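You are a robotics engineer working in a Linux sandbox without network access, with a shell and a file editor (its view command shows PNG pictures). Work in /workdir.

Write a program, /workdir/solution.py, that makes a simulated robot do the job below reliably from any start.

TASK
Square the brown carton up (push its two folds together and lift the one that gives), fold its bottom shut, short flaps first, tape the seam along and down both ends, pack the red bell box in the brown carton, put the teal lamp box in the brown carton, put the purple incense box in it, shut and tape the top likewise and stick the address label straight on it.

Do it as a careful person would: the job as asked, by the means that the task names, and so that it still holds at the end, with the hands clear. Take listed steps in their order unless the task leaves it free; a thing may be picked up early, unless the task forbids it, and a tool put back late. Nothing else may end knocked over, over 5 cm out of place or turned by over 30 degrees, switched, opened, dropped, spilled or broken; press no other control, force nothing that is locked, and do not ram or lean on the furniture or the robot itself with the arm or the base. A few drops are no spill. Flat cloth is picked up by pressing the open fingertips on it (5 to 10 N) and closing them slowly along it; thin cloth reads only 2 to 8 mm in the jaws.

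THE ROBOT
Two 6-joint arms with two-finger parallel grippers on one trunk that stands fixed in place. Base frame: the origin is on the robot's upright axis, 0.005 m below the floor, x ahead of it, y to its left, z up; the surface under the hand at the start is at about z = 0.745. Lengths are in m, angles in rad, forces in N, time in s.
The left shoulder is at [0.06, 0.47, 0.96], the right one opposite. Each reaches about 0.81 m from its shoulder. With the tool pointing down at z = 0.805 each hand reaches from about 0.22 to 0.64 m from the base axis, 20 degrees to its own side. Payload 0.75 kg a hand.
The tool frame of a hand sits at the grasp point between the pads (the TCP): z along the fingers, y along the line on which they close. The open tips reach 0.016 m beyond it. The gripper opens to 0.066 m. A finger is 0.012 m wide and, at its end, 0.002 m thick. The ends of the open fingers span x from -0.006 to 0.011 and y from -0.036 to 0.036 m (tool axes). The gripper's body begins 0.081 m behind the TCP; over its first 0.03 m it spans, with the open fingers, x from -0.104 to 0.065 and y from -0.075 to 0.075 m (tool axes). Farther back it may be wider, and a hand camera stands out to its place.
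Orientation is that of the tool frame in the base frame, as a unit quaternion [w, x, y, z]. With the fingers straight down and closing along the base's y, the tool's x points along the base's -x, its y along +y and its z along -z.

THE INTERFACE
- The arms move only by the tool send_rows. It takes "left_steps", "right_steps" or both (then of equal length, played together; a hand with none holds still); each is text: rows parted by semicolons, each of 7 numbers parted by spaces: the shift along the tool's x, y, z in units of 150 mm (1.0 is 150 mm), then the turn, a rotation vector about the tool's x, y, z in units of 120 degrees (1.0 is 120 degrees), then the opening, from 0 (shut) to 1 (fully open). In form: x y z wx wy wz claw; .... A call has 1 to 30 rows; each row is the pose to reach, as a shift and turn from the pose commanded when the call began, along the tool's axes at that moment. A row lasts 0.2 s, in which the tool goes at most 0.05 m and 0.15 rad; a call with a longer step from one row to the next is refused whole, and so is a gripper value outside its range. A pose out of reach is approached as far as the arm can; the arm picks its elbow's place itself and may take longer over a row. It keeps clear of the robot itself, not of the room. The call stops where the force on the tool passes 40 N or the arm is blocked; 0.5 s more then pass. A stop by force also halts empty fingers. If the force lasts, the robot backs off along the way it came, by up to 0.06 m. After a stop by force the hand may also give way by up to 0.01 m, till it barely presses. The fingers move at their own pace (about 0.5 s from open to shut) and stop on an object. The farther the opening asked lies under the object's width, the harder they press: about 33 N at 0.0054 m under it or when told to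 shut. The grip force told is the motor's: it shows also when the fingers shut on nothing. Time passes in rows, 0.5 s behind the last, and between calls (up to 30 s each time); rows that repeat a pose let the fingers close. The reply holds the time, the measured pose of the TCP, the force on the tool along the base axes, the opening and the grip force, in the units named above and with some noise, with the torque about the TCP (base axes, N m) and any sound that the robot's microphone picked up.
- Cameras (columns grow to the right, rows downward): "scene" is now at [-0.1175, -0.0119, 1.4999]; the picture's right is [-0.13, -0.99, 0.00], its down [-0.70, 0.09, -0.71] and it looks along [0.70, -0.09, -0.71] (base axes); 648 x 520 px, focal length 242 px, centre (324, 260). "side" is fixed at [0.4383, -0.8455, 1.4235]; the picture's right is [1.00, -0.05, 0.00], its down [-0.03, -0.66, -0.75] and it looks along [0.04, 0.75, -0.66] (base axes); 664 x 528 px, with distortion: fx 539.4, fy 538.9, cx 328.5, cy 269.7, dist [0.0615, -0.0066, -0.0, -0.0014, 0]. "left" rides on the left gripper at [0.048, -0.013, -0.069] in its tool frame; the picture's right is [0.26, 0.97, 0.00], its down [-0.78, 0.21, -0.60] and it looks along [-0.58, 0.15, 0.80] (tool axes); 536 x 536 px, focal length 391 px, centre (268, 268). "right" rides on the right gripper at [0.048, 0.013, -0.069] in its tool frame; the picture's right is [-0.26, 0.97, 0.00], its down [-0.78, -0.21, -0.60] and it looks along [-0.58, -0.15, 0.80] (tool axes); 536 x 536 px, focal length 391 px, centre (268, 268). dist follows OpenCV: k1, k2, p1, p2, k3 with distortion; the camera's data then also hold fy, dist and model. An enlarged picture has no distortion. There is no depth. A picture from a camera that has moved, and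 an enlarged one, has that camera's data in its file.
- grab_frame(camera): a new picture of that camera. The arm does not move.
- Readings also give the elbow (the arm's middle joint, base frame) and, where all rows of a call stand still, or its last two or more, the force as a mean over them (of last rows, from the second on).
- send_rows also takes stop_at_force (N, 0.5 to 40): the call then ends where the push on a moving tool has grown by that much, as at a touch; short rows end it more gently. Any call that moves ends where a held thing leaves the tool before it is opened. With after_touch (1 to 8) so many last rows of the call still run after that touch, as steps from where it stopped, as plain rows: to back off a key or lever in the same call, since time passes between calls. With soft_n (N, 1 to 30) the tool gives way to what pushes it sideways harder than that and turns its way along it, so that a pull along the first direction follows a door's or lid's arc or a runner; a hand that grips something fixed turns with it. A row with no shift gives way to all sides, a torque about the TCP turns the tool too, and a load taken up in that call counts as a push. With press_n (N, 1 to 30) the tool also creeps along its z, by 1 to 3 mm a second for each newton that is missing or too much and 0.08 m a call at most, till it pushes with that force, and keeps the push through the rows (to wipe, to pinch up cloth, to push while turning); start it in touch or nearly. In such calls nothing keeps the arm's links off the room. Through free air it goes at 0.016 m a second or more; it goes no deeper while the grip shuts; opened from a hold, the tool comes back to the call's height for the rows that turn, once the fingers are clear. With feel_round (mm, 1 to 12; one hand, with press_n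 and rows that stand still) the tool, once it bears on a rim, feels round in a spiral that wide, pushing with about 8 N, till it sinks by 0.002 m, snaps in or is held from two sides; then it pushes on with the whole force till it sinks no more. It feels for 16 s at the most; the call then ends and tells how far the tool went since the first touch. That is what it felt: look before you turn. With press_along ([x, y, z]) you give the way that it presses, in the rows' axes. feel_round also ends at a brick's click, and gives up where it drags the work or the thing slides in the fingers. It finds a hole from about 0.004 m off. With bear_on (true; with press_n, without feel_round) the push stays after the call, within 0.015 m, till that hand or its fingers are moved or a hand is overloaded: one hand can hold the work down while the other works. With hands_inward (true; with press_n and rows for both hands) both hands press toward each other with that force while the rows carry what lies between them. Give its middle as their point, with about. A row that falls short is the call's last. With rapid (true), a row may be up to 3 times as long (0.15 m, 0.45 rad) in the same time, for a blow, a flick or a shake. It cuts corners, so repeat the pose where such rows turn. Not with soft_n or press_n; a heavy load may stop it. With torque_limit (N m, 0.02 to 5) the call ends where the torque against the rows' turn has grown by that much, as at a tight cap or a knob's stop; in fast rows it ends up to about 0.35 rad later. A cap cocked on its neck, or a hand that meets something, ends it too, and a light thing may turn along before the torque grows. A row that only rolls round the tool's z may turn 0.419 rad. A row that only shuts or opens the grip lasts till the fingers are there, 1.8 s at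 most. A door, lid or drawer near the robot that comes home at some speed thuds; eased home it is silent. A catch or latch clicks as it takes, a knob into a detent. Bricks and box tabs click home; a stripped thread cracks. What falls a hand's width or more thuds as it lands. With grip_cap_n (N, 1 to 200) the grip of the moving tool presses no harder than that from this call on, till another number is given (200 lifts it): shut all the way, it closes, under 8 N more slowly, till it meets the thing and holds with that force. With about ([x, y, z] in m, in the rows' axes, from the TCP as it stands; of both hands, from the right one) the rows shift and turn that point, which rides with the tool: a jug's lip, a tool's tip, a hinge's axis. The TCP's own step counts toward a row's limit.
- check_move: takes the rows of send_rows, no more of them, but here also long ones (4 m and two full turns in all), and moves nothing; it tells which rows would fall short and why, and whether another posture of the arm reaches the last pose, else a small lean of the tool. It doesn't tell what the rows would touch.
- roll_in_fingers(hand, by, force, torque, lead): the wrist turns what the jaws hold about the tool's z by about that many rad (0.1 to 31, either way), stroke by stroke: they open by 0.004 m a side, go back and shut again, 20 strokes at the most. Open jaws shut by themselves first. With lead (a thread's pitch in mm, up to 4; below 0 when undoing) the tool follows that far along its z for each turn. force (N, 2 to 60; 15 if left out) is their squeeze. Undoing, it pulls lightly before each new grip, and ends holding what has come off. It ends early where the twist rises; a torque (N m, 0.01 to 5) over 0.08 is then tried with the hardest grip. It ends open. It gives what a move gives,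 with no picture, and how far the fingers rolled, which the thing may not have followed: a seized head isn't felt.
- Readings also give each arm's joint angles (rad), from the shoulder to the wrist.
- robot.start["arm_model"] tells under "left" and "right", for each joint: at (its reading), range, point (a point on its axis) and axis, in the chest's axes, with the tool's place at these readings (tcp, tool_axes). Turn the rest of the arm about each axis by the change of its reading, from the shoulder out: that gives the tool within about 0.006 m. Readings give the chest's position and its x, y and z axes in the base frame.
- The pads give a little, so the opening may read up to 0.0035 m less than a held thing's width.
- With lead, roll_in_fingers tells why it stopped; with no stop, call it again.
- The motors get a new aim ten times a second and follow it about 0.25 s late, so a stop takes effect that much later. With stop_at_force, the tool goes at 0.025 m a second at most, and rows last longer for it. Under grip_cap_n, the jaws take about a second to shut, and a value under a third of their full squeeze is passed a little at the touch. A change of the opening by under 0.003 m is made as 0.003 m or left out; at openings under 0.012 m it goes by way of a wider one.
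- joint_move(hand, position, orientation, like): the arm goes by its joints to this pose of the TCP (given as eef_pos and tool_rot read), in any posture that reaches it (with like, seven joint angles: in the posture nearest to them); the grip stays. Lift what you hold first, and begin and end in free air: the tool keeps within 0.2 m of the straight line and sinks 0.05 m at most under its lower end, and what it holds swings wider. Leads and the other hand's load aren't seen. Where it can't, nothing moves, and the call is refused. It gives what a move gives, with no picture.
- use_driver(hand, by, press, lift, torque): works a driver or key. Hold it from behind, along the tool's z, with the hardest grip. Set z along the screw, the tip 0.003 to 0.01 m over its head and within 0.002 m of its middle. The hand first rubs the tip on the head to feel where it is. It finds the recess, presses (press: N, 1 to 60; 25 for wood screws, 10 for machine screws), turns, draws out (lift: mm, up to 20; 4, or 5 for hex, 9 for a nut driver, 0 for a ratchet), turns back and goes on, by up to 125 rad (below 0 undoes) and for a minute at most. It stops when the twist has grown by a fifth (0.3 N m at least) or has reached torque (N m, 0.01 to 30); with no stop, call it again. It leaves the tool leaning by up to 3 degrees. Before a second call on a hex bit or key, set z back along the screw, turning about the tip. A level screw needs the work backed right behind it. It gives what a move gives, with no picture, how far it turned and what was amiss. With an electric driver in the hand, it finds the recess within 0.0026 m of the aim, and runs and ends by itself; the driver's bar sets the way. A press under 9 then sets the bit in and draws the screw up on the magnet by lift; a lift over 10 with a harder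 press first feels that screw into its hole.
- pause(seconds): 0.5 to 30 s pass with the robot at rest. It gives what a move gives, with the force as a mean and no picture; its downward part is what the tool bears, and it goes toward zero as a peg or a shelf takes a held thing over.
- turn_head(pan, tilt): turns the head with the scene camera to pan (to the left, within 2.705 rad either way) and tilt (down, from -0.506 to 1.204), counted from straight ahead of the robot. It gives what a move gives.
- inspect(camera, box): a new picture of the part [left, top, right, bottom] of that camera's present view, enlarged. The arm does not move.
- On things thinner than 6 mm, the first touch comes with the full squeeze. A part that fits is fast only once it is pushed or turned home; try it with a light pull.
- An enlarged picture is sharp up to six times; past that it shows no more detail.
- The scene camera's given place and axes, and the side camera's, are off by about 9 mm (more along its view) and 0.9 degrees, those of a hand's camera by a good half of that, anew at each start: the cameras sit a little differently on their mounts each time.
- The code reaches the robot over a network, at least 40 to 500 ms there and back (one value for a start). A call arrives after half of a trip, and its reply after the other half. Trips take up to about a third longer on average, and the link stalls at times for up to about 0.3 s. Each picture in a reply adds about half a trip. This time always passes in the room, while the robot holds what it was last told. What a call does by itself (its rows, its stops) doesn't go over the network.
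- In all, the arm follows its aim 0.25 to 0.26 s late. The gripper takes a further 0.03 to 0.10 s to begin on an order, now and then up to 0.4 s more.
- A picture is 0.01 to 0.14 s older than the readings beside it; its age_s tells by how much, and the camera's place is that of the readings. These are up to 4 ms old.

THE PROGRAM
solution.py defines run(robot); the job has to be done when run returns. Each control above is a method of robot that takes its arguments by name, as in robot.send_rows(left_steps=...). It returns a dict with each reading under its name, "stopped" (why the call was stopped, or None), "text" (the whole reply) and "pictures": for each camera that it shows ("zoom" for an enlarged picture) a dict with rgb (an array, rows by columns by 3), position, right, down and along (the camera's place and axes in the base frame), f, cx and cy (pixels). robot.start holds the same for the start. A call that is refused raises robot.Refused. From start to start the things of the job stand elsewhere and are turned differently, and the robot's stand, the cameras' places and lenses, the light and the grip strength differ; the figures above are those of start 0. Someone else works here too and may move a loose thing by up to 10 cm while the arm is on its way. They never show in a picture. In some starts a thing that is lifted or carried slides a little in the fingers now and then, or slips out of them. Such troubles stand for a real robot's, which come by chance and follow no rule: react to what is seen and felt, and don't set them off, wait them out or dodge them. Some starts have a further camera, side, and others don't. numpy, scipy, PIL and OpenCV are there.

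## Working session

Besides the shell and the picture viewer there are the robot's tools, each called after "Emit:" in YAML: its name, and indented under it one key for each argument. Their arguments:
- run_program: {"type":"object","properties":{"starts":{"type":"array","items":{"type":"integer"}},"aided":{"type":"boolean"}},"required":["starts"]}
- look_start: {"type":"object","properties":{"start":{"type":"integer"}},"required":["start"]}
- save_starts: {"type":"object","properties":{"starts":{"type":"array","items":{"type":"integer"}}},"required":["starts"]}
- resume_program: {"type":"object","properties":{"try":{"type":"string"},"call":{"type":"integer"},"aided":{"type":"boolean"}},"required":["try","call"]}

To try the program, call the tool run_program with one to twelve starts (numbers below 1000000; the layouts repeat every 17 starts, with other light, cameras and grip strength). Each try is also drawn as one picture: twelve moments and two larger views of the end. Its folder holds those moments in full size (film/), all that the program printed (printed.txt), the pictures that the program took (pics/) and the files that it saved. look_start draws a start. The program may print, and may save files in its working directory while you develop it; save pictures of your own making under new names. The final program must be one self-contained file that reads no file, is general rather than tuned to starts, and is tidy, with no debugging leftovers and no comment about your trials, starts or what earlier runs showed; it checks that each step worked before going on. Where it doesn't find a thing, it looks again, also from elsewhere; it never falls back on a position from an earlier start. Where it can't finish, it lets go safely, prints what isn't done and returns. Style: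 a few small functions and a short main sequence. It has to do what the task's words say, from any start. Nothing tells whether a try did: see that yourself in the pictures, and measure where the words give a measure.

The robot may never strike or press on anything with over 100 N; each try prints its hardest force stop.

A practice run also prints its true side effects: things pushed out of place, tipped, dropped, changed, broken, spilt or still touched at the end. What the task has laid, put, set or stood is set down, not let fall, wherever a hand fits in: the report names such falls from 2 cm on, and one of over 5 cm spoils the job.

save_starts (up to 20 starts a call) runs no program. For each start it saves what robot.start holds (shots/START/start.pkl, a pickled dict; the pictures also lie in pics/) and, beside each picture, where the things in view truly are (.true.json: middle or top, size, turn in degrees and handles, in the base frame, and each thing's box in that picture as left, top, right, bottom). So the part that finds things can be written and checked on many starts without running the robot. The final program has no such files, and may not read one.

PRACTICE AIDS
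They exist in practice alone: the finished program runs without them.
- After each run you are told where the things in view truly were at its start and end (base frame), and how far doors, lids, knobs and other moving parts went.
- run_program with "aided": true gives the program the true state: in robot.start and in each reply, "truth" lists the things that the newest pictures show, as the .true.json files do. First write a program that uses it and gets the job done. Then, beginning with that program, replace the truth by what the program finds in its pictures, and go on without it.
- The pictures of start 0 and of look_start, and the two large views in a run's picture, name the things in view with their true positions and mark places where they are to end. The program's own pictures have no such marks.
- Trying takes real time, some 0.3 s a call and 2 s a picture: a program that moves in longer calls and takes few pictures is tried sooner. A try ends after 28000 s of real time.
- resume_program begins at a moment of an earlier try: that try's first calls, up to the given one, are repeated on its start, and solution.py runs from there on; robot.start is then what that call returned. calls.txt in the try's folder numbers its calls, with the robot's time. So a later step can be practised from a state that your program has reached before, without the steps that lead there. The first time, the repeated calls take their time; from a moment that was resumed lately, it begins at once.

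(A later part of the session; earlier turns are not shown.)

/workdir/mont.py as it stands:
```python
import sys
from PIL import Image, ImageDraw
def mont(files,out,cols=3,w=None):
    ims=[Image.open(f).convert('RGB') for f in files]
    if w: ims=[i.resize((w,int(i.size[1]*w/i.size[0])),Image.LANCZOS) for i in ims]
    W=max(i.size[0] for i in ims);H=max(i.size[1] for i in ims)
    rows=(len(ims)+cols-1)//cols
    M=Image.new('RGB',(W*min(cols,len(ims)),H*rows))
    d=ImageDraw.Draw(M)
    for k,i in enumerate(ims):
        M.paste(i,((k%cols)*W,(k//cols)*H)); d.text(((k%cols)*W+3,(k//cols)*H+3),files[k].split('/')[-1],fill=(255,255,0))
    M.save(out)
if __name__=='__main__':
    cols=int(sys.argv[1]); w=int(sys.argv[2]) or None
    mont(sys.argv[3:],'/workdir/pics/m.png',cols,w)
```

```bash
cd /workdir; d=$(ls -d runs/* | tail -1); cat $d/printed.txt | cut -c1-700; ls $d/pics; cat $d/calls.txt
```

```text
/workdir/runs/003_start0 ['.link', 'solution.py', 'printed.txt', 'pics']
1.1730594635009766 time_s: 1.8
left_eef_pos: [0.3409, 0.0957, 0.9882]
left_tool_rot: [-0.004, 0.001, 1.0, 0.006]
left_wrist_force: [-0.9, 0.8, 1.1]
left_ft_torque: [0.1, 0.07, -0.03]
left_width: 0.0659
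left_grip_force: 0.1
left_joint angles: [0.927, 0.4, 0.0, 1.255, -0.002, 1.501, 0.925]
left_elbow: [0.1631, 0.3331, 1.213]
right_eef_pos: [0.4187, -0.5186, 0.9196]
right_tool_rot: [-0.016, 0.001, 1.0, 0.002]
right_wrist_force: [10.8, -0.4, 0.2]
right_ft_torque: [0.02, 0.27, -0.04]
right_width: 0.0659
right_grip_force: 0.1
right_joint angles: [-0.134, 0.131, 0.0, 1.888, -0.002, 1.154, -0.134]
right_elbow: [0.1571, -0.4829, 1.25]
chest position: [-0.0001, -0.0001, 0.96]
chest axes: [[1.0, -0.0001, 0.0], [0.0001, 1.0, 0.0], [0.0, 0.0, 1.0]]
head pan, tilt: [-0.133, 0.787] ['stopped', 'text', 'time_s', 'left_eef_pos', 'left_tool_rot', 'left_wrist_force', 'left_ft_torque', 'left_width', 'left_grip_force', 'left_joint angles', 'left_elbow', 'right_eef_pos', 'right_tool_rot', 'right_wrist_force', 'right_ft_torque', 'right_width', 'right_grip_force', 'right_joint angles', 'right_elbow', 'chest position', 'chest axes', 'head pan, tilt', 'truth', 'pictures'] []
0.5060009956359863 taken ['stopped', 'text', 'taken', 'truth', 'pictures'] ['right']
[{'name': 'red tape gun', 'centre': [0.454, -0.555, 0.786], 'size': [0.307, 0.125, 0.058], 'yaw': 8.0, 'tilt': 0, 'foot_top_z': [0.757, 0.815], 'handles': [[0.364, -0.585, 0.786]]}, {'name': 'tape gun board', 'centre': [0.49, -0.55, 0.751], 'size': [0.17, 0.32, 0.012], 'yaw': -82.0, 'tilt': 0, 'foot_top_z': [0.745, 0.757]}]
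0.8518610000610352 time_s: 3.3
left_eef_pos: [0.3409, 0.0958, 0.9882]
left_tool_rot: [-0.004, 0.001, 1.0, 0.006]
left_wrist_force: [0.0, 1.0, -0.8]
left_ft_torque: [0.05, 0.06, -0.02]
left_width: 0.0659
left_grip_force: 0.0
left_joint angles: [0.927, 0.4, 0.0, 1.255, -0.002, 1.501, 0.925]
left_elbow: [0.1631, 0.3331, 1.213]
right_eef_pos: [0.5069, -0.5192, 0.9237]
right_tool_rot: [-0.007, 0.0, 1.0, 0.0]
right_wrist_force: [-13.7, 0.5, -1.1]
right_ft_torque: [-0.05, -0.29, 0.05]
right_width: 0.0659
right_grip_force: 0.1
right_joint angles: [-0.11, 0.382, 0.0, 1.503, -0.002, 1.272, -0.11]
right_elbow: [0.226, -0.4881, 1.2161]
right joints allow a turn about the tool's z of: [3.142, -2.967]
chest position: [-0.0001, -0.0001, 0.96]
chest axes: [[1.0, 0.0, 0.0], [0.0, 1.0, 0.0], [0.0, 0.0, 1.0]]
head pan, tilt: [-0.133, 0.787] ['stopped', 'text', 'time_s', 'left_eef_pos', 'left_tool_rot', 'left_wrist_force', 'left_ft_torque', 'left_width', 'left_grip_force', 'left_joint angles', 'left_elbow', 'right_eef_pos', 'right_tool_rot', 'right_wrist_force', 'right_ft_torque', 'right_width', 'right_grip_force', 'right_joint angles', 'right_elbow', "right joints allow a turn about the tool's z of", 'chest position', 'chest axes', 'head pan, tilt', 'truth', 'pictures'] []
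['brown carton', 'red bell box', 'brown carton inside', 'teal lamp box', 'purple incense box', 'address label', 'red tape gun', 'tape gun board', 'label feeder', 'order board', 'brown carton right wall', 'brown carton right top flap', 'brown carton back wall', 'brown carton back top flap', 'brown carton right bottom flap', 'brown carton left wall']
0.17130160331726074 right hand would fall short: row 3 (row 3: the arm is stretched; short by 0.322 m and 0.0 rad; no clear posture reaches the last pose from here) ['stopped', 'text', 'right hand would fall short', 'truth', 'pictures'] []
2.8867900371551514 time_s: 9.2
left_eef_pos: [0.3409, 0.0958, 0.9882]
left_tool_rot: [-0.004, 0.001, 1.0, 0.006]
left_wrist_force: [-1.1, 0.4, 0.0]
left_mean force: [-0.47, 0.41, -0.03]
left_ft_torque: [0.09, 0.09, 0.01]
left_width: 0.0659
left_grip_force: 0.0
left_joint angles: [0.927, 0.4, 0.0, 1.255, -0.002, 1.501, 0.925]
left_elbow: [0.1631, 0.3331, 1.213]
right_eef_pos: [0.508, -0.5193, 0.9233]
right_tool_rot: [-0.007, 0.0, 1.0, 0.0]
right_wrist_force: [-14.2, 0.8, -2.6]
right_mean force: [-14.43, 0.95, -2.09]
right_ft_torque: [-0.07, -0.31, 0.04]
right_width: 0.0659
right_grip_force: 0.0
right_joint angles: [-0.11, 0.386, 0.0, 1.497, -0.002, 1.272, -0.11]
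right_elbow: [0.227, -0.488, 1.215]
chest position: [-0.0001, -0.0001, 0.96]
chest axes: [[1.0, 0.0, 0.0], [0.0, 1.0, 0.0], [0.0, 0.0, 1.0]]
head pan, tilt: [-0.133, 0.787] ['stopped', 'text', 'time_s', 'left_eef_pos', 'left_tool_rot', 'left_wrist_force', 'left_mean force', 'left_ft_torque', 'left_width', 'left_grip_force', 'left_joint angles', 'left_elbow', 'right_eef_pos', 'right_tool_rot', 'right_wrist_force', 'right_mean force', 'right_ft_torque', 'right_width', 'right_grip_force', 'right_joint angles', 'right_elbow', 'chest position', 'chest axes', 'head pan, tilt', 'truth', 'pictures'] []
0.8367550373077393 time_s: 10.5
left_eef_pos: [0.3409, 0.0958, 0.9882]
left_tool_rot: [-0.004, 0.001, 1.0, 0.006]
left_wrist_force: [-0.7, 0.3, 0.1]
left_ft_torque: [0.09, 0.08, -0.01]
left_width: 0.0659
left_grip_force: 0.1
left_joint angles: [0.927, 0.4, 0.0, 1.255, -0.002, 1.501, 0.925]
left_elbow: [0.1631, 0.3331, 1.213]
right_eef_pos: [0.508, -0.5193, 0.9233]
right_tool_rot: [-0.007, 0.0, 1.0, 0.0]
right_wrist_force: [-13.9, 0.4, -2.4]
right_ft_torque: [-0.04, -0.35, 0.05]
right_width: 0.0659
right_grip_force: 0.0
right_joint angles: [-0.11, 0.386, 0.0, 1.497, -0.002, 1.272, -0.11]
right_elbow: [0.227, -0.488, 1.215]
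chest position: [-0.0001, -0.0001, 0.96]
chest axes: [[1.0, 0.0, 0.0], [0.0, 1.0, 0.0], [0.0, 0.0, 1.0]]
head pan, tilt: [-0.398, 0.949] ['stopped', 'text', 'time_s', 'left_eef_pos', 'left_tool_rot', 'left_wrist_force', 'left_ft_torque', 'left_width', 'left_grip_force', 'left_joint angles', 'left_elbow', 'right_eef_pos', 'right_tool_rot', 'right_wrist_force', 'right_ft_torque', 'right_width', 'right_grip_force', 'right_joint angles', 'right_elbow', 'chest position', 'chest axes', 'head pan, tilt', 'truth', 'pictures'] []
['brown carton', 'red bell box', 'brown carton inside', 'teal lamp box', 'purple incense box', 'address label', 'red tape gun', 'tape gun board', 'label feeder', 'order board', 'brown carton right wall', 'brown carton right top flap', 'brown carton back wall', 'brown carton back top flap', 'brown carton right bottom flap', 'brown carton left wall']
000_left.json
000_left.png
000_right.json
000_right.png
000_scene.json
000_scene.png
000_side.json
000_side.png
002_right.json
002_right.png
1 1.8 s joint_move
2 2.0 s grab_frame
3 3.3 s send_rows
4 3.5 s check_move
5 9.2 s pause
6 10.5 s turn_head
```

```bash
mkdir -p /workdir/dev; cd /workdir
cat > dev/lib.py <<'EOF'
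import json, os, sys, time, pickle
import numpy as np
from scipy.spatial.transform import Rotation as Rot, Slerp
np.set_printoptions(precision=4, suppress=True, linewidth=200)
def log(*a):
    with open('log.txt','a') as f: print(*a,file=f)
def q2R(q): return Rot.from_quat([q[1],q[2],q[3],q[0]]).as_matrix()
def R2q(R):
    q=Rot.from_matrix(R).as_quat(); return [float(q[3]),float(q[0]),float(q[1]),float(q[2])]
def unit(v): v=np.asarray(v,float); return v/np.linalg.norm(v)
def rot(axis,deg): return Rot.from_rotvec(unit(axis)*np.radians(deg)).as_matrix()
def frame(z,y):
    z=unit(z); y=np.asarray(y,float); y=unit(y-z*(y@z)); return np.column_stack([np.cross(y,z),y,z])
X,Y,Z=np.eye(3)
DOWN=frame(-Z,Y)
class Bot:
    def __init__(s,robot,state=None):
        s.r=robot; s.last=robot.start; s.truth={}; s.n=0; s.hist=[]
        s.cmd={h:[np.array(s.last[h+'_eef_pos']),q2R(s.last[h+'_tool_rot']),min(1,s.last[h+'_width']/0.066)] for h in ('left','right')} if 'left_eef_pos' in s.last else None
        if state:
            hist=pickle.load(open(f'/workdir/runs/{state[0]}/hist.pkl','rb'))
            s.hist=[h for h in hist if h['n']<=state[1]]
            s.cmd=s.hist[-1]['cmd']; s.n=state[1]; s.truth=dict(s.hist[-1]['truth']); s.last=s.hist[-1]['last']
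        else: s.note(robot.start,'start',0)
    def note(s,r,name,inc=1):
        s.n+=inc
        for t in r.get('truth') or []: s.truth[t['name']]=dict(t,n=s.n)
        if 'left_eef_pos' in r: s.last={k:v for k,v in r.items() if k not in('pictures','truth')}
        s.hist.append(dict(n=s.n,name=name,cmd={h:[c[0].copy(),c[1].copy(),c[2]] for h,c in s.cmd.items()},truth=dict(s.truth),last=s.last,text=r['text']))
        pickle.dump(s.hist,open('hist.pkl','wb'))
        extra=[l for l in r['text'].split('\n') if not l.startswith(('left_','right_','chest','head pan','time_s','left joints allow','right joints allow','taken')) and 'of its own' not in l]
        if extra or r['stopped']: log(f'[{s.n}] {name}:',r['stopped'],extra)
        return r
    def call(s,name,**k): return s.note(getattr(s.r,name)(**k),name)
    def pos(s,h): return np.array(s.last[h+'_eef_pos'])
    def rotm(s,h): return q2R(s.last[h+'_tool_rot'])
    def pic(s,cam): return s.call('grab_frame',camera=cam)['pictures'][cam]
    def zoom(s,cam,box): return s.call('inspect',camera=cam,box=[int(b) for b in box])['pictures']['zoom']
    def jump(s,h,p,R,like=None):
        k=dict(hand=h,position=[float(v) for v in p],orientation=R2q(R))
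        if like is not None: k['like']=[float(v) for v in like]
        r=s.r.joint_move(**k)
        s.cmd[h][0]=np.array(p,float); s.cmd[h][1]=np.array(R)
        return s.note(r,'joint_move')
    def go(s,left=None,right=None,v=0.03,w=0.12,**opt):
        """left/right: list of waypoints (p,R,g); None entries keep. Both lists same length."""
        ways={h:x for h,x in (('left',left),('right',right)) if x is not None}
        ways={h:([x] if isinstance(x,tuple) else x) for h,x in ways.items()}
        cur={h:list(s.cmd[h]) for h in ways}; rows={h:[] for h in ways}
        for i in range(max(len(x) for x in ways.values())):
            n=1; nxt={}
            for h,x in ways.items():
                t=tuple(x[min(i,len(x)-1)] or ())+(None,)*3
                nxt[h]=[cur[h][k] if t[k] is None else (np.asarray(t[k],float) if k<2 else t[k]) for k in range(3)]
                n=max(n,int(np.ceil(np.linalg.norm(nxt[h][0]-cur[h][0])/v-1e-6)),int(np.ceil(Rot.from_matrix(cur[h][1].T@nxt[h][1]).magnitude()/w-1e-6)))
            for h in ways:
                rv=Rot.from_matrix(cur[h][1].T@nxt[h][1]).as_rotvec()
                for k in range(1,n+1):
                    a=k/n; rows[h].append([cur[h][0]+a*(nxt[h][0]-cur[h][0]),cur[h][1]@Rot.from_rotvec(a*rv).as_matrix(),nxt[h][2]])
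                cur[h]=nxt[h]
        N=len(next(iter(rows.values())))
        for a in range(0,N,30):
            k=dict(opt)
            for h in ways:
                p0,R0,_=s.cmd[h]
                k[h+'_steps']=';'.join(' '.join(f'{u:.5f}' for u in [*(R0.T@(p-p0)/0.15),*(Rot.from_matrix(R0.T@R).as_rotvec()/np.radians(120)),g]) for p,R,g in rows[h][a:a+30])
            r=s.r.send_rows(**k)
            for h in ways: s.cmd[h]=list(rows[h][min(N,a+30)-1])
            if r['stopped']:
                for h in ways: s.cmd[h]=[np.array(r[h+'_eef_pos'])+[0,0,0.006],q2R(r[h+'_tool_rot']),s.cmd[h][2]]
            s.note(r,'send_rows')
            if r['stopped']: break
        return r
    def grip(s,h,g): return s.go(**{h:[(None,None,g)]})
    def st(s,tag=''):
        o=f'[{s.n}] {tag}'
        for h in ('left','right'):
            e=(s.pos(h)-s.cmd[h][0])*1000; a=np.degrees(Rot.from_matrix(s.rotm(h)@s.cmd[h][1].T).as_rotvec())
            o+=f" | {h[0]} {s.pos(h).round(3)} e{e.round(0)} a{a.round(1)} F{np.round(s.last[h+'_wrist_force'])} w{s.last[h+'_width']*1000:.1f}"
        log(o)
    def tr(s,tag=''):
        o=f'[{s.n}] {tag} '
        for n,t in s.truth.items():
            if t['n']<s.n: continue
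            if n=='brown carton': o+=f"carton {t['centre']} yaw{t['yaw']} tilt{t['tilt']} "
            elif 'now' in t: o+=''.join(w[0] for w in n.split()[2:])+f"={t['now']:.0f} "
        log(o)
def project(pic,P):
    d=np.asarray(P,float)-np.array(pic['position']); z=d@np.array(pic['along'])
    return np.stack([pic['cx']+pic['f']*(d@np.array(pic['right']))/z,pic['cy']+pic['f']*(d@np.array(pic['down']))/z],-1)
def ray(pic,uv):
    uv=np.asarray(uv,float)
    return (uv[...,:1]-pic['cx'])/pic['f']*np.array(pic['right'])+(uv[...,1:]-pic['cy'])/pic['f']*np.array(pic['down'])+np.array(pic['along'])
def onplane(pic,uv,z):
    d=ray(pic,uv); o=np.array(pic['position']); return o+d*((z-o[2])/d[...,2:])
def view(b,cam,ref,P,half):
    """zoom on point P with half-height in metres"""
    uv=project(ref,P); k=ref['f']*half/((np.asarray(P)-ref['position'])@np.array(ref['along']))
    return b.zoom(cam,[max(0,uv[0]-1.25*k),max(0,uv[1]-k),min(2*ref['cx'],uv[0]+1.25*k),min(2*ref['cy']-12,uv[1]+k)])
EOF
cat > solution.py <<'EOF'
import sys; sys.path.insert(0,'/workdir/dev')
from lib import *
def run(robot):
    b=Bot(robot)
    S=robot.start['pictures']
    b.jump('right',[0.50,-0.55,0.92],DOWN)
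    c=np.array([0.58,-0.56,0.785])
    def lookat(p,c,up):
        # camera axes in the tool frame
        al=unit([-0.58,-0.15,0.80]); ri=unit([-0.26,0.97,0]); ri=unit(ri-al*(al@ri)); Ct=np.column_stack([ri,np.cross(al,ri),al])
        a=unit(c-np.array(p)); r=unit(up-a*(a@up)); Cw=np.column_stack([r,np.cross(a,r),a])
        R=Cw@Ct.T
        return np.array(p)-R@np.array([0.048,0.013,-0.069]),R
    for p,cc,up in [([0.47,-0.555,1.06],np.array([0.47,-0.555,0.78]),Y),([0.57,-0.555,0.96],np.array([0.57,-0.555,0.78]),Y),([0.55,-0.42,0.93],c,X),([0.55,-0.70,0.93],c,-X),([0.66,-0.45,0.93],c,unit([1,-1,0]))]:
        try:
            b.jump('right',*lookat(p,cc,up))
        except robot.Refused as e:
            log(e); continue
        b.st()
        pic=b.pic('right')
        view(b,'right',pic,c,0.05)
EOF
```

```text
(no output)
```

Emit:
run_program:
  starts: [0]
  aided: true

```text
start 0: the program ran to its end; ended at 16 s after 14 calls; force stops 0; side effects: none; picture: runs/004_start0/film.png
truly, at the start (base frame, m): brown carton middle [0.411, -0.132, 0.747], turned -82.0 degrees; red bell box middle [0.431, 0.189, 0.794], turned -82.0 degrees; brown carton inside top [0.367, -0.138, 0.833], turned -82.0 degrees; teal lamp box middle [0.445, 0.09, 0.787], turned -82.0 degrees; purple incense box middle [0.522, 0.151, 0.775], turned -82.0 degrees; address label middle [0.3, 0.12, 0.832], turned -82.0 degrees; label feeder middle [0.325, 0.124, 0.794], turned -82.0 degrees; order board middle [0.394, 0.133, 0.751], turned -82.0 degrees; brown carton back bottom flap middle [0.342, -0.313, 0.756], turned to 0.0 degrees (shut 90.0, open 0.0); brown carton front bottom flap middle [0.318, -0.145, 0.747], turned to 0.0 degrees (shut 90.0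, open 0.0); brown carton back wall middle [0.435, -0.3, 0.756], turned to 178.0 degrees (shut 90.0, open 0.0); brown carton left bottom flap middle [0.317, -0.11, 0.753], turned to 0.0 degrees (shut 90.0, open 0.0); brown carton left wall middle [0.406, -0.097, 0.753], turned to 2.0 degrees (shut 90.0, open 0.0); brown carton right bottom flap middle [0.351, -0.348, 0.75], turned to -0.0 degrees (shut 90.0, open 0.0); brown carton right wall middle [0.44, -0.335, 0.75], turned to 2.0 degrees (shut 90.0, open 0.0); brown carton left top flap middle [0.495, -0.085, 0.753], turned to 0.0 degrees (shut 90.0, open 0.0)
truly, at the end (base frame, m): brown carton middle [0.411, -0.132, 0.747], turned -82.0 degrees; red bell box middle [0.431, 0.189, 0.794], turned -82.0 degrees; brown carton inside top [0.367, -0.138, 0.833], turned -82.0 degrees; teal lamp box middle [0.445, 0.09, 0.787], turned -82.0 degrees; purple incense box middle [0.522, 0.151, 0.775], turned -82.0 degrees; address label middle [0.3, 0.12, 0.832], turned -82.0 degrees; red tape gun middle [0.454, -0.555, 0.786], turned 8.0 degrees; tape gun board middle [0.49, -0.55, 0.751], turned -82.0 degrees; label feeder middle [0.325, 0.124, 0.794], turned -82.0 degrees; brown carton right top flap middle [0.529, -0.322, 0.75], turned to -0.0 degrees (shut 90.0, open 0.0); order board middle [0.394, 0.133, 0.751], turned -82.0 degrees; brown carton back top flap middle [0.528, -0.287, 0.756], turned to 0.0 degrees (shut 90.0, open 0.0); brown carton right wall middle [0.44, -0.335, 0.75], turned to 2.0 degrees (shut 90.0, open 0.0); brown carton back wall middle [0.435, -0.3, 0.756], turned to 178.0 degrees (shut 90.0, open 0.0); brown carton left wall middle [0.406, -0.097, 0.753], turned to 2.0 degrees (shut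 90.0, open 0.0); brown carton left bottom flap middle [0.317, -0.11, 0.753], turned to 0.0 degrees (shut 90.0, open 0.0)
truly, parts that move: brown carton back bottom flap turns from 90 (shut) to 0 (open) degrees: 0 at the start, 0 to 0 on the way, 0 at the end; brown carton front bottom flap turns from 90 (shut) to 0 (open) degrees: 0 at the start, 0 to 0 on the way, 0 at the end; brown carton back wall turns from 90 (shut) to 0 (open) degrees: 178 at the start, 178 to 178 on the way, 178 at the end; brown carton left bottom flap turns from 90 (shut) to 0 (open) degrees: 0 at the start, 0 to 0 on the way, 0 at the end; brown carton left wall turns from 90 (shut) to 0 (open) degrees: 2 at the start, 2 to 2 on the way, 2 at the end; brown carton right bottom flap turns from 90 (shut) to 0 (open) degrees: -0 at the start, -0 to -0 on the way, -0 at the end; brown carton right wall turns from 90 (shut) to 0 (open) degrees: 2 at the start, 2 to 2 on the way, 2 at the end; brown carton left top flap turns from 90 (shut) to 0 (open) degrees: 0 at the start, 0 to 0 on the way, 0 at the end
```

```bash
cd /workdir; d=$(ls -d runs/* | tail -1); cat $d/log.txt | cut -c1-700; python3 mont.py 4 500 $(ls $d/pics/*.png | grep -v 000_)
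```

```text
[2]  | l [0.341 0.096 0.988] e[0. 0. 0.] a[0. 0. 0.] F[-1.  1. -0.] w65.9 | r [ 0.467 -0.556  0.969] e[-1. -1. -6.] a[-0.1  0.4 -0.2] F[-20.   3.  -4.] w65.9
it found no way there; nothing moved
[5]  | l [0.341 0.096 0.988] e[0. 0. 0.] a[0. 0. 0.] F[-1.  1. -0.] w65.9 | r [ 0.557 -0.478  0.845] e[ -5.  -1. -23.] a[-0.2  2.9  0.2] F[17.  0. -4.] w65.9
[8]  | l [0.341 0.096 0.988] e[0. 0. 0.] a[0. 0. 0.] F[-0.  0. -0.] w65.9 | r [ 0.56  -0.641  0.861] e[-3.  2. -7.] a[ 0.1  1.  -0. ] F[-10.   4.   1.] w65.9
[11]  | l [0.341 0.096 0.988] e[0. 0. 0.] a[0. 0. 0.] F[-0.  1.  0.] w65.9 | r [ 0.623 -0.497  0.86 ] e[-3. -1. -7.] a[0.2 1.  0.2] F[-24.  -1.  -1.] w65.9
```

View /workdir/pics/m.png

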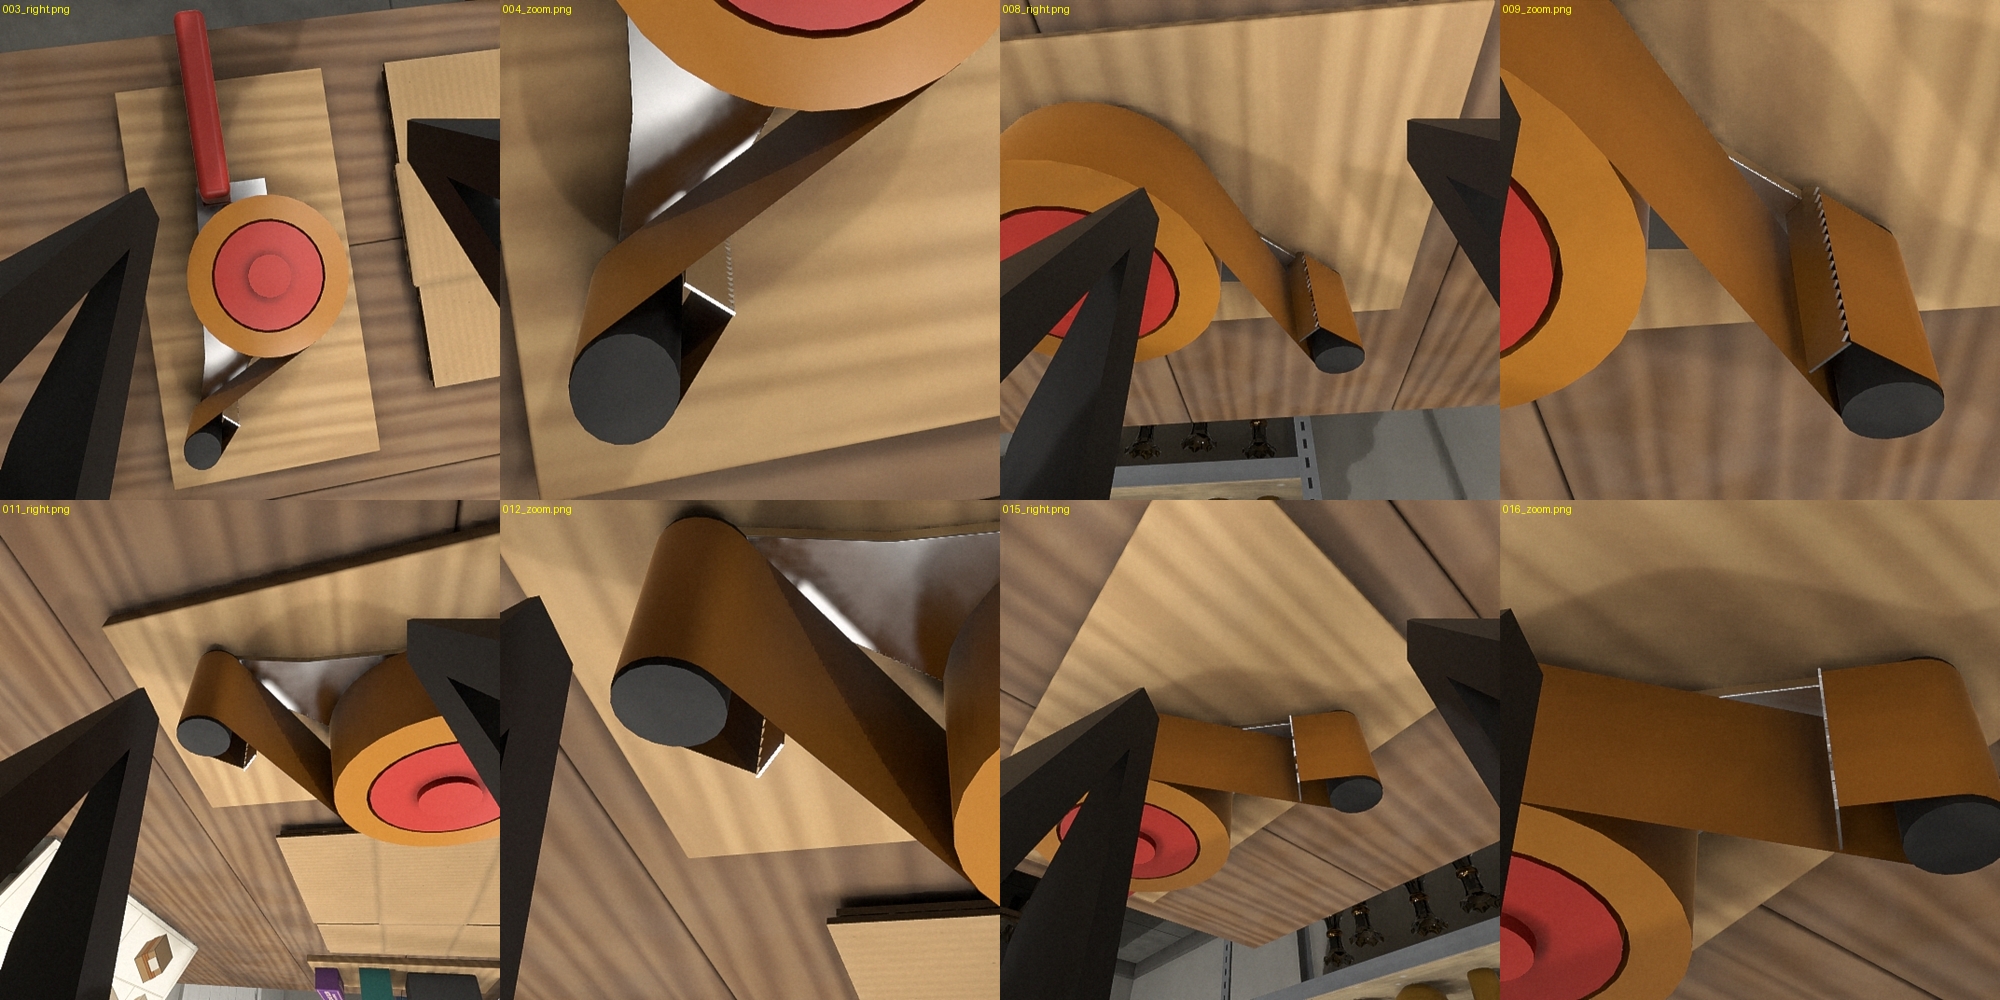

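```bash
cd /workdir; python3 - <<'EOF'
import re
s=open('dev/lib.py').read()
s=s.replace("""        r=s.r.joint_move(**k)
""","""        try: r=s.r.joint_move(**k)
        except s.r.Refused: s.n+=1; raise
""")
s=s.replace("""    def pic(s,cam): return s.call('grab_frame',camera=cam)['pictures'][cam]
    def zoom(s,cam,box): return s.call('inspect',camera=cam,box=[int(b) for b in box])['pictures']['zoom']
""","""    def keep(s,p,cam):
        from PIL import Image
        os.makedirs('p',exist_ok=True); Image.fromarray(p['rgb']).save(f'p/{s.n:03d}_{cam}.png',compress_level=1)
        json.dump({k:(v.tolist() if hasattr(v,'tolist') else v) for k,v in p.items() if k!='rgb'},open(f'p/{s.n:03d}_{cam}.json','w')); return p
    def pic(s,cam): return s.keep(s.call('grab_frame',camera=cam)['pictures'][cam],cam)
    def zoom(s,cam,box): return s.keep(s.call('inspect',camera=cam,box=[int(b) for b in box])['pictures']['zoom'],cam+'z')
""")
open('dev/lib.py','w').write(s)
EOF
cat > solution.py <<'EOF'
import sys; sys.path.insert(0,'/workdir/dev')
from lib import *
def run(robot):
    b=Bot(robot)
    S=robot.start['pictures']
    Rz=rot(Z,8); v=Rz@X; u=-Rz@Y
    h=np.array([0.364,-0.585,0.786])+0.025*v
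    R=Rz@DOWN
    b.jump('right',h+0.1*Z,R); b.st()
    b.go(right=[(h+0.004*Z,R,0.8)],v=0.02); b.st()
    view(b,'scene',S['scene'],h+0.03*v,0.1); b.pic('right')
    b.grip('right',0); b.st(); log(b.truth['red tape gun'],b.last['right_grip_force'])
    b.pic('right')
    b.go(right=[(h+0.1*Z,R)],v=0.01); b.st(); log(b.truth['red tape gun'])
    view(b,'scene',S['scene'],h+0.08*v+0.08*Z,0.15); b.pic('right')
    b.call('pause',seconds=10); b.st(); log(b.truth['red tape gun'])
    b.go(right=[(h+0.1*Z+0.2*Y,R),(h+0.1*Z+0.2*Y,rot(Z,60)@R)],v=0.03); b.st(); log(b.truth['red tape gun'])
    b.pic('side'); b.pic('right')
EOF
```

```text
(no output)
```

Emit:
run_program:
  starts: [0]
  aided: true

```text
start 0: the program ran to its end; ended at 25 s after 13 calls; force stops 0; side effects: order gun is still touched; picture: runs/005_start0/film.png
truly, at the start (base frame, m): brown carton middle [0.411, -0.132, 0.747], turned -82.0 degrees; red bell box middle [0.431, 0.189, 0.794], turned -82.0 degrees; brown carton inside top [0.367, -0.138, 0.833], turned -82.0 degrees; teal lamp box middle [0.445, 0.09, 0.787], turned -82.0 degrees; purple incense box middle [0.522, 0.151, 0.775], turned -82.0 degrees; address label middle [0.3, 0.12, 0.832], turned -82.0 degrees; label feeder middle [0.325, 0.124, 0.794], turned -82.0 degrees; order board middle [0.394, 0.133, 0.751], turned -82.0 degrees; brown carton back bottom flap middle [0.342, -0.313, 0.756], turned to 0.0 degrees (shut 90.0, open 0.0); brown carton front bottom flap middle [0.318, -0.145, 0.747], turned to 0.0 degrees (shut 90.0, open 0.0); brown carton back wall middle [0.435, -0.3, 0.756], turned to 178.0 degrees (shut 90.0, open 0.0); brown carton left bottom flap middle [0.317, -0.11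, 0.753], turned to 0.0 degrees (shut 90.0, open 0.0); brown carton left wall middle [0.406, -0.097, 0.753], turned to 2.0 degrees (shut 90.0, open 0.0); brown carton right bottom flap middle [0.351, -0.348, 0.75], turned to -0.0 degrees (shut 90.0, open 0.0); brown carton right wall middle [0.44, -0.335, 0.75], turned to 2.0 degrees (shut 90.0, open 0.0); brown carton left top flap middle [0.495, -0.085, 0.753], turned to 0.0 degrees (shut 90.0, open 0.0)
truly, at the end (base frame, m): brown carton middle [0.373, -0.115, 0.747], turned -71.0 degrees; red bell box middle [0.431, 0.189, 0.794], turned -82.0 degrees; brown carton inside top [0.331, -0.129, 0.833], turned -71.0 degrees; teal lamp box middle [0.445, 0.09, 0.787], turned -82.0 degrees; purple incense box middle [0.522, 0.151, 0.775], turned -82.0 degrees; address label middle [0.3, 0.12, 0.832], turned -82.0 degrees; red tape gun middle [0.39, -0.318, 0.846], turned 67.0 degrees; brown carton right bottom flap middle [0.356, -0.338, 0.75], turned to 0.0 degrees (shut 90.0, open 0.0); brown carton back bottom flap middle [0.34, -0.306, 0.756], turned to 0.0 degrees (shut 90.0, open 0.0); brown carton right wall middle [0.441, -0.309, 0.75], turned to 2.0 degrees (shut 90.0, open 0.0); brown carton back wall middle [0.429, -0.275, 0.756], turned to 178.0 degrees (shut 90.0, open 0.0); label feeder middle [0.325, 0.124, 0.794], turned -82.0 degrees; brown carton right top flap middle [0.525, -0.279, 0.75], turned to -0.0 degrees (shut 90.0, open 0.0); brown carton back top flap middle [0.518, -0.244, 0.756], turned to 0.4 degrees (shut 90.0, open 0.0); tape gun board middle [0.49, -0.55, 0.751], turned -82.0 degrees; order board middle [0.394, 0.133, 0.751], turned -82.0 degrees
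truly, parts that move: brown carton back bottom flap turns from 90 (shut) to 0 (open) degrees: 0 at the start, 0 to 0 on the way, 0 at the end; brown carton front bottom flap turns from 90 (shut) to 0 (open) degrees: 0 at the start, 0 to 0 on the way, 0 at the end; brown carton back wall turns from 90 (shut) to 0 (open) degrees: 178 at the start, 178 to 178 on the way, 178 at the end; brown carton left bottom flap turns from 90 (shut) to 0 (open) degrees: 0 at the start, 0 to 0 on the way, 0 at the end; brown carton left wall turns from 90 (shut) to 0 (open) degrees: 2 at the start, 2 to 2 on the way, 2 at the end; brown carton right bottom flap turns from 90 (shut) to 0 (open) degrees: -0 at the start, -0 to -0 on the way, 0 at the end; brown carton right wall turns from 90 (shut) to 0 (open) degrees: 2 at the start, 2 to 2 on the way, 2 at the end; brown carton left top flap turns from 90 (shut) to 0 (open) degrees: 0 at the start, 0 to 0 on the way, 0 at the end
```

```bash
cd /workdir; cat > show.sh <<'EOF'
#!/bin/bash
cd /workdir; d=$(ls -d runs/* | tail -1); cat $d/log.txt | cut -c1-400; python3 mont.py ${1:-3} ${2:-520} $d/p/*.png
EOF
chmod +x show.sh; ./show.sh
```

```text
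[1]  | l [0.341 0.096 0.988] e[0. 0. 0.] a[0. 0. 0.] F[-1.  1.  1.] w65.9 | r [ 0.389 -0.58   0.884] e[-0.  1. -2.] a[0.1 0.4 0. ] F[3. 0. 4.] w65.9
[2]  | l [0.341 0.096 0.988] e[0. 0. 0.] a[0. 0. 0.] F[-1.  1. -0.] w65.9 | r [ 0.39  -0.581  0.791] e[1. 0. 1.] a[-0.1  0.1  0.1] F[ 3. -0.  5.] w52.9
[5]  | l [0.341 0.096 0.988] e[0. 0. 0.] a[0. 0. 0.] F[-1.  1. -0.] w65.9 | r [ 0.389 -0.581  0.79 ] e[ 0.  0. -0.] a[-0.1  0.1  0.1] F[-0.  0.  6.] w21.8
{'name': 'red tape gun', 'centre': [0.454, -0.555, 0.786], 'size': [0.307, 0.125, 0.058], 'yaw': 8.0, 'tilt': 0, 'foot_top_z': [0.757, 0.815], 'handles': [[0.364, -0.584, 0.786]], 'n': 5} 32.9
[7]  | l [0.341 0.096 0.988] e[0. 0. 0.] a[0. 0. 0.] F[-1.  0.  0.] w65.9 | r [ 0.381 -0.578  0.865] e[ -8.   3. -21.] a[0.8 3.3 0. ] F[  0.   0. -12.] w21.8
{'name': 'red tape gun', 'centre': [0.445, -0.55, 0.838], 'size': [0.307, 0.125, 0.058], 'yaw': 8.0, 'tilt': 21, 'foot_top_z': [0.753, 0.922], 'handles': [[0.36, -0.579, 0.869]], 'n': 7}
[10]  | l [0.341 0.096 0.988] e[0. 0. 0.] a[0. 0. 0.] F[-0.  1.  0.] w65.9 | r [ 0.381 -0.578  0.866] e[ -8.   3. -20.] a[0.8 3.3 0. ] F[  1.   0. -12.] w21.8
{'name': 'red tape gun', 'centre': [0.445, -0.55, 0.838], 'size': [0.307, 0.125, 0.058], 'yaw': 8.0, 'tilt': 21, 'foot_top_z': [0.753, 0.923], 'handles': [[0.36, -0.579, 0.869]], 'n': 10}
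[11]  | l [0.341 0.096 0.988] e[0. 0. 0.] a[0. 0. 0.] F[-1.  1.  0.] w65.9 | r [ 0.382 -0.384  0.878] e[-6. -3. -8.] a[-0.7  1.6 -0.6] F[-6. -2. -3.] w21.8
{'name': 'red tape gun', 'centre': [0.39, -0.318, 0.846], 'size': [0.307, 0.125, 0.058], 'yaw': 67.0, 'tilt': 24, 'foot_top_z': [0.754, 0.938], 'handles': [[0.373, -0.404, 0.882]], 'n': 11}
```

View /workdir/pics/m.png

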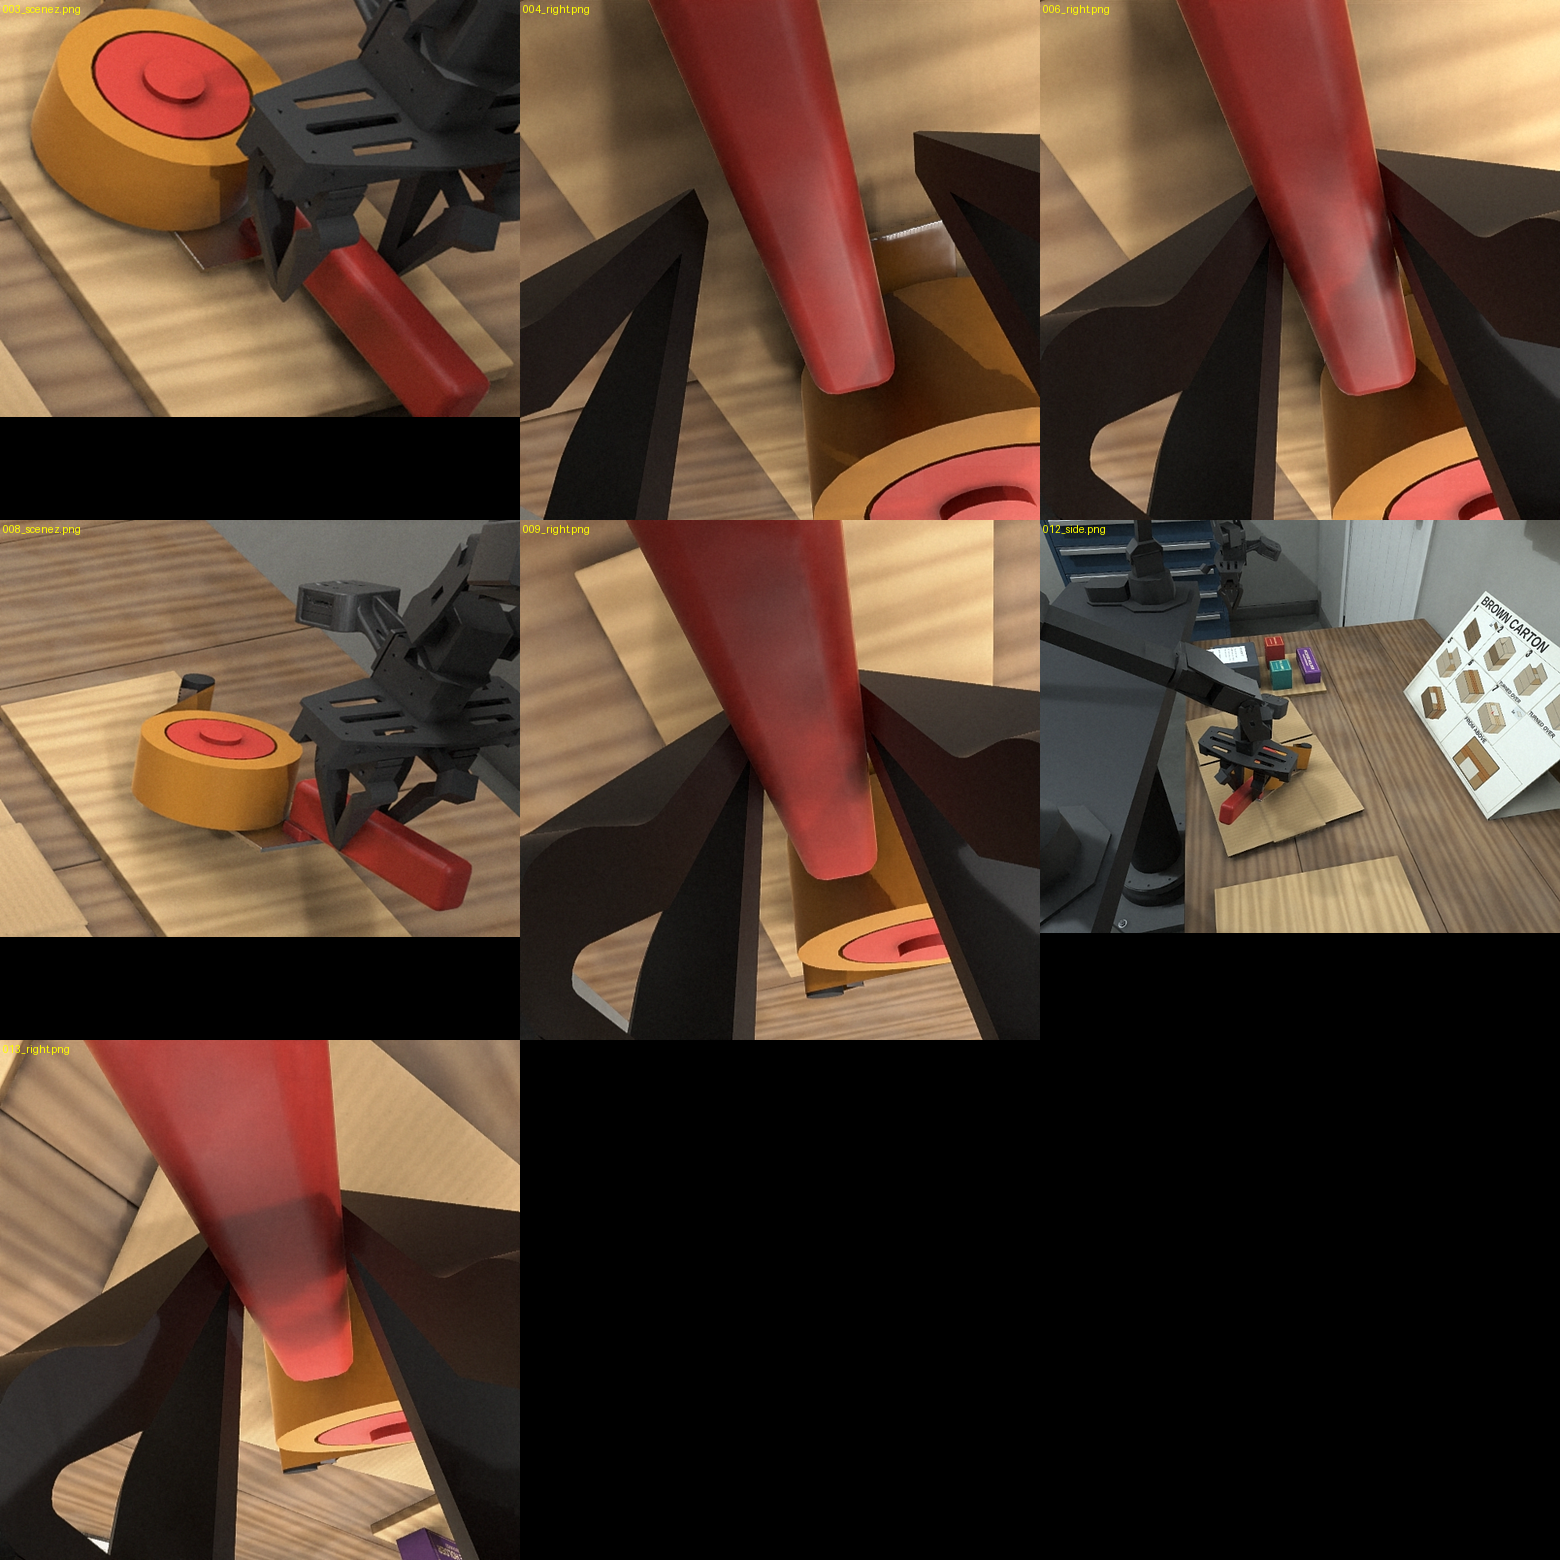

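```bash
cd /workdir; cat > dev/ortho.py <<'EOF'
import sys; sys.path.insert(0,'/workdir/dev')
from lib import *
import cv2, glob
def truth(s):
    th={}
    for f in sorted(glob.glob(f'/workdir/shots/{s}/pics/*.true.json')):
        for t in json.load(open(f))['things']: th[t['name']]=t
    return th
def ortho(pic,z,xr=(0.05,1.0),yr=(0.5,-0.85),res=0.0025):
    xs=np.arange(xr[1],xr[0],-res); ys=np.arange(yr[0],yr[1],-res)
    P=np.stack(np.broadcast_arrays(xs[:,None],ys[None,:],z),-1)
    uv=project(pic,P).astype(np.float32)
    im=cv2.remap(pic['rgb'],uv[...,0]-.5,uv[...,1]-.5,cv2.INTER_CUBIC)
    return im,xs,ys
def grid(im,xs,ys,step=0.1):
    res=abs(xs[1]-xs[0]); o=im.copy()
    for x in np.arange(-2,2,step):
        r=int(round((xs[0]-x)/res)); cv2.line(o,(0,r),(9999,r),(0,255,255),1); cv2.putText(im,f'{x:.2f}',(0,r),0,0.35,(255,255,0))
        c=int(round((ys[0]-x)/res)); cv2.line(o,(c,0),(c,9999),(0,255,255),1); cv2.putText(im,f'{x:.2f}',(c,10),0,0.35,(255,255,0))
    return cv2.addWeighted(im,0.75,o,0.25,0)
def loadpic(f):
    p=json.load(open(f.replace('.png','.json'))); p['rgb']=cv2.imread(f)[...,::-1].copy(); return p
if __name__=='__main__':
    out=[]
    for s,z in [(0,0.833),(0,None),(10,None),(11,None),(16,None),(2,None)]:
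        d=pickle.load(open(f'shots/{s}/start.pkl','rb'))
        out.append(grid(*ortho(d['pictures']['scene'],z or truth(s)['brown carton']['foot_top_z'][0])))
    cv2.imwrite('pics/m.png',np.vstack([np.hstack(out[:3]),np.hstack(out[3:])])[...,::-1])
EOF
python3 dev/ortho.py
```

```text
(no output)
```

View /workdir/pics/m.png

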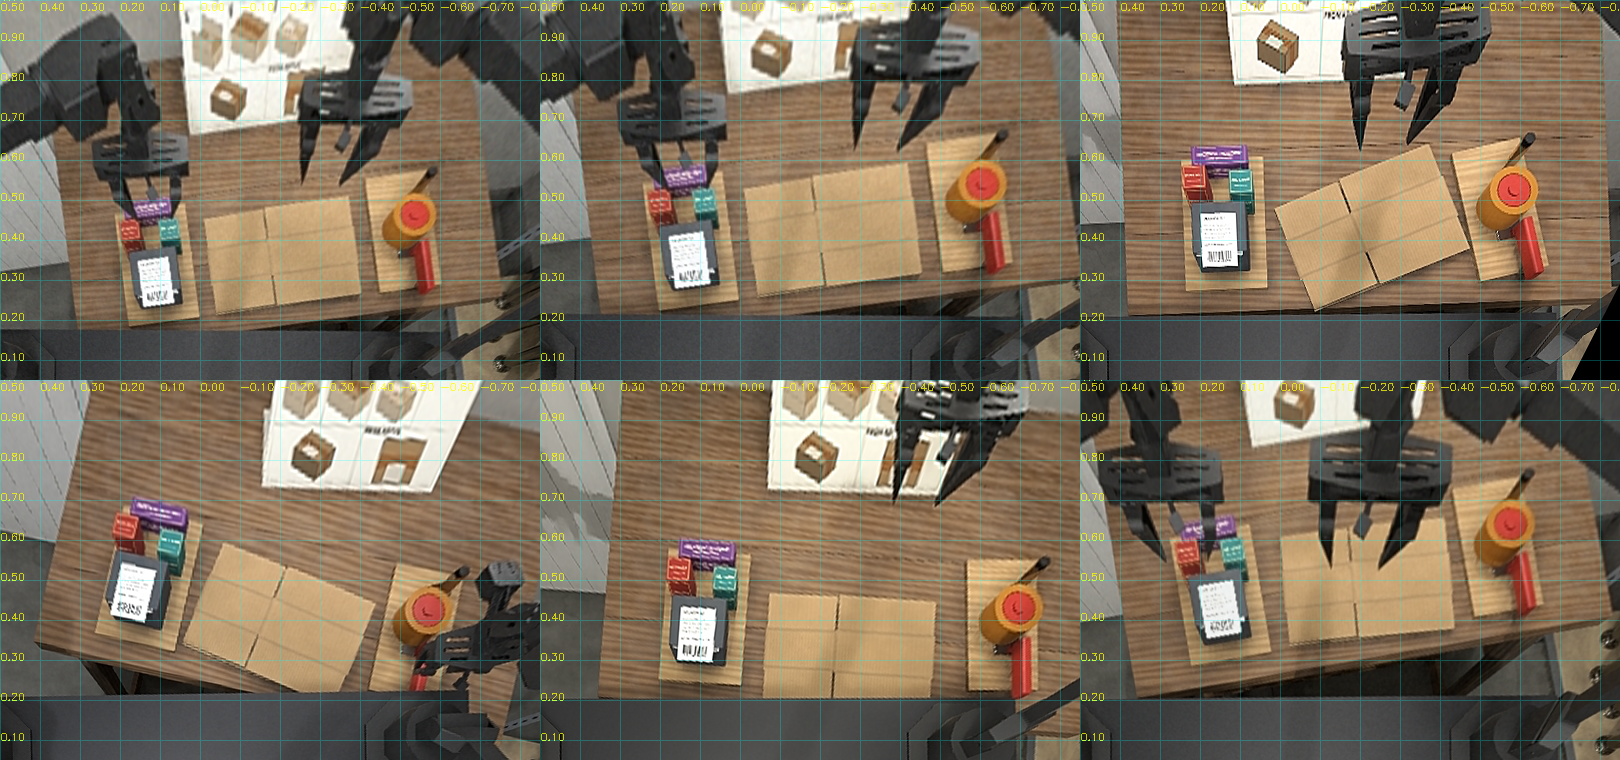

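```bash
cd /workdir; cat > solution.py <<'EOF'
import sys; sys.path.insert(0,'/workdir/dev')
from lib import *
def run(robot):
    b=Bot(robot)
    S=robot.start['pictures']
    p=np.array([0.42,-0.2,0.92]); cam=np.array(S['side']['position'])
    a=unit(p-0.08*X-cam)
    z=unit(X-a*(a@X))
    for y,g in [(a,1),(-np.cross(a,z),1),(np.cross(a,z),0)]:
        R=frame(z,y)
        try: b.jump('right',p+0.1*z,R)
        except robot.Refused as e: log(e); continue
        b.grip('right',g); b.st()
        view(b,'side',S['side'],p+0.02*z,0.14)
EOF
```

```text
(no output)
```

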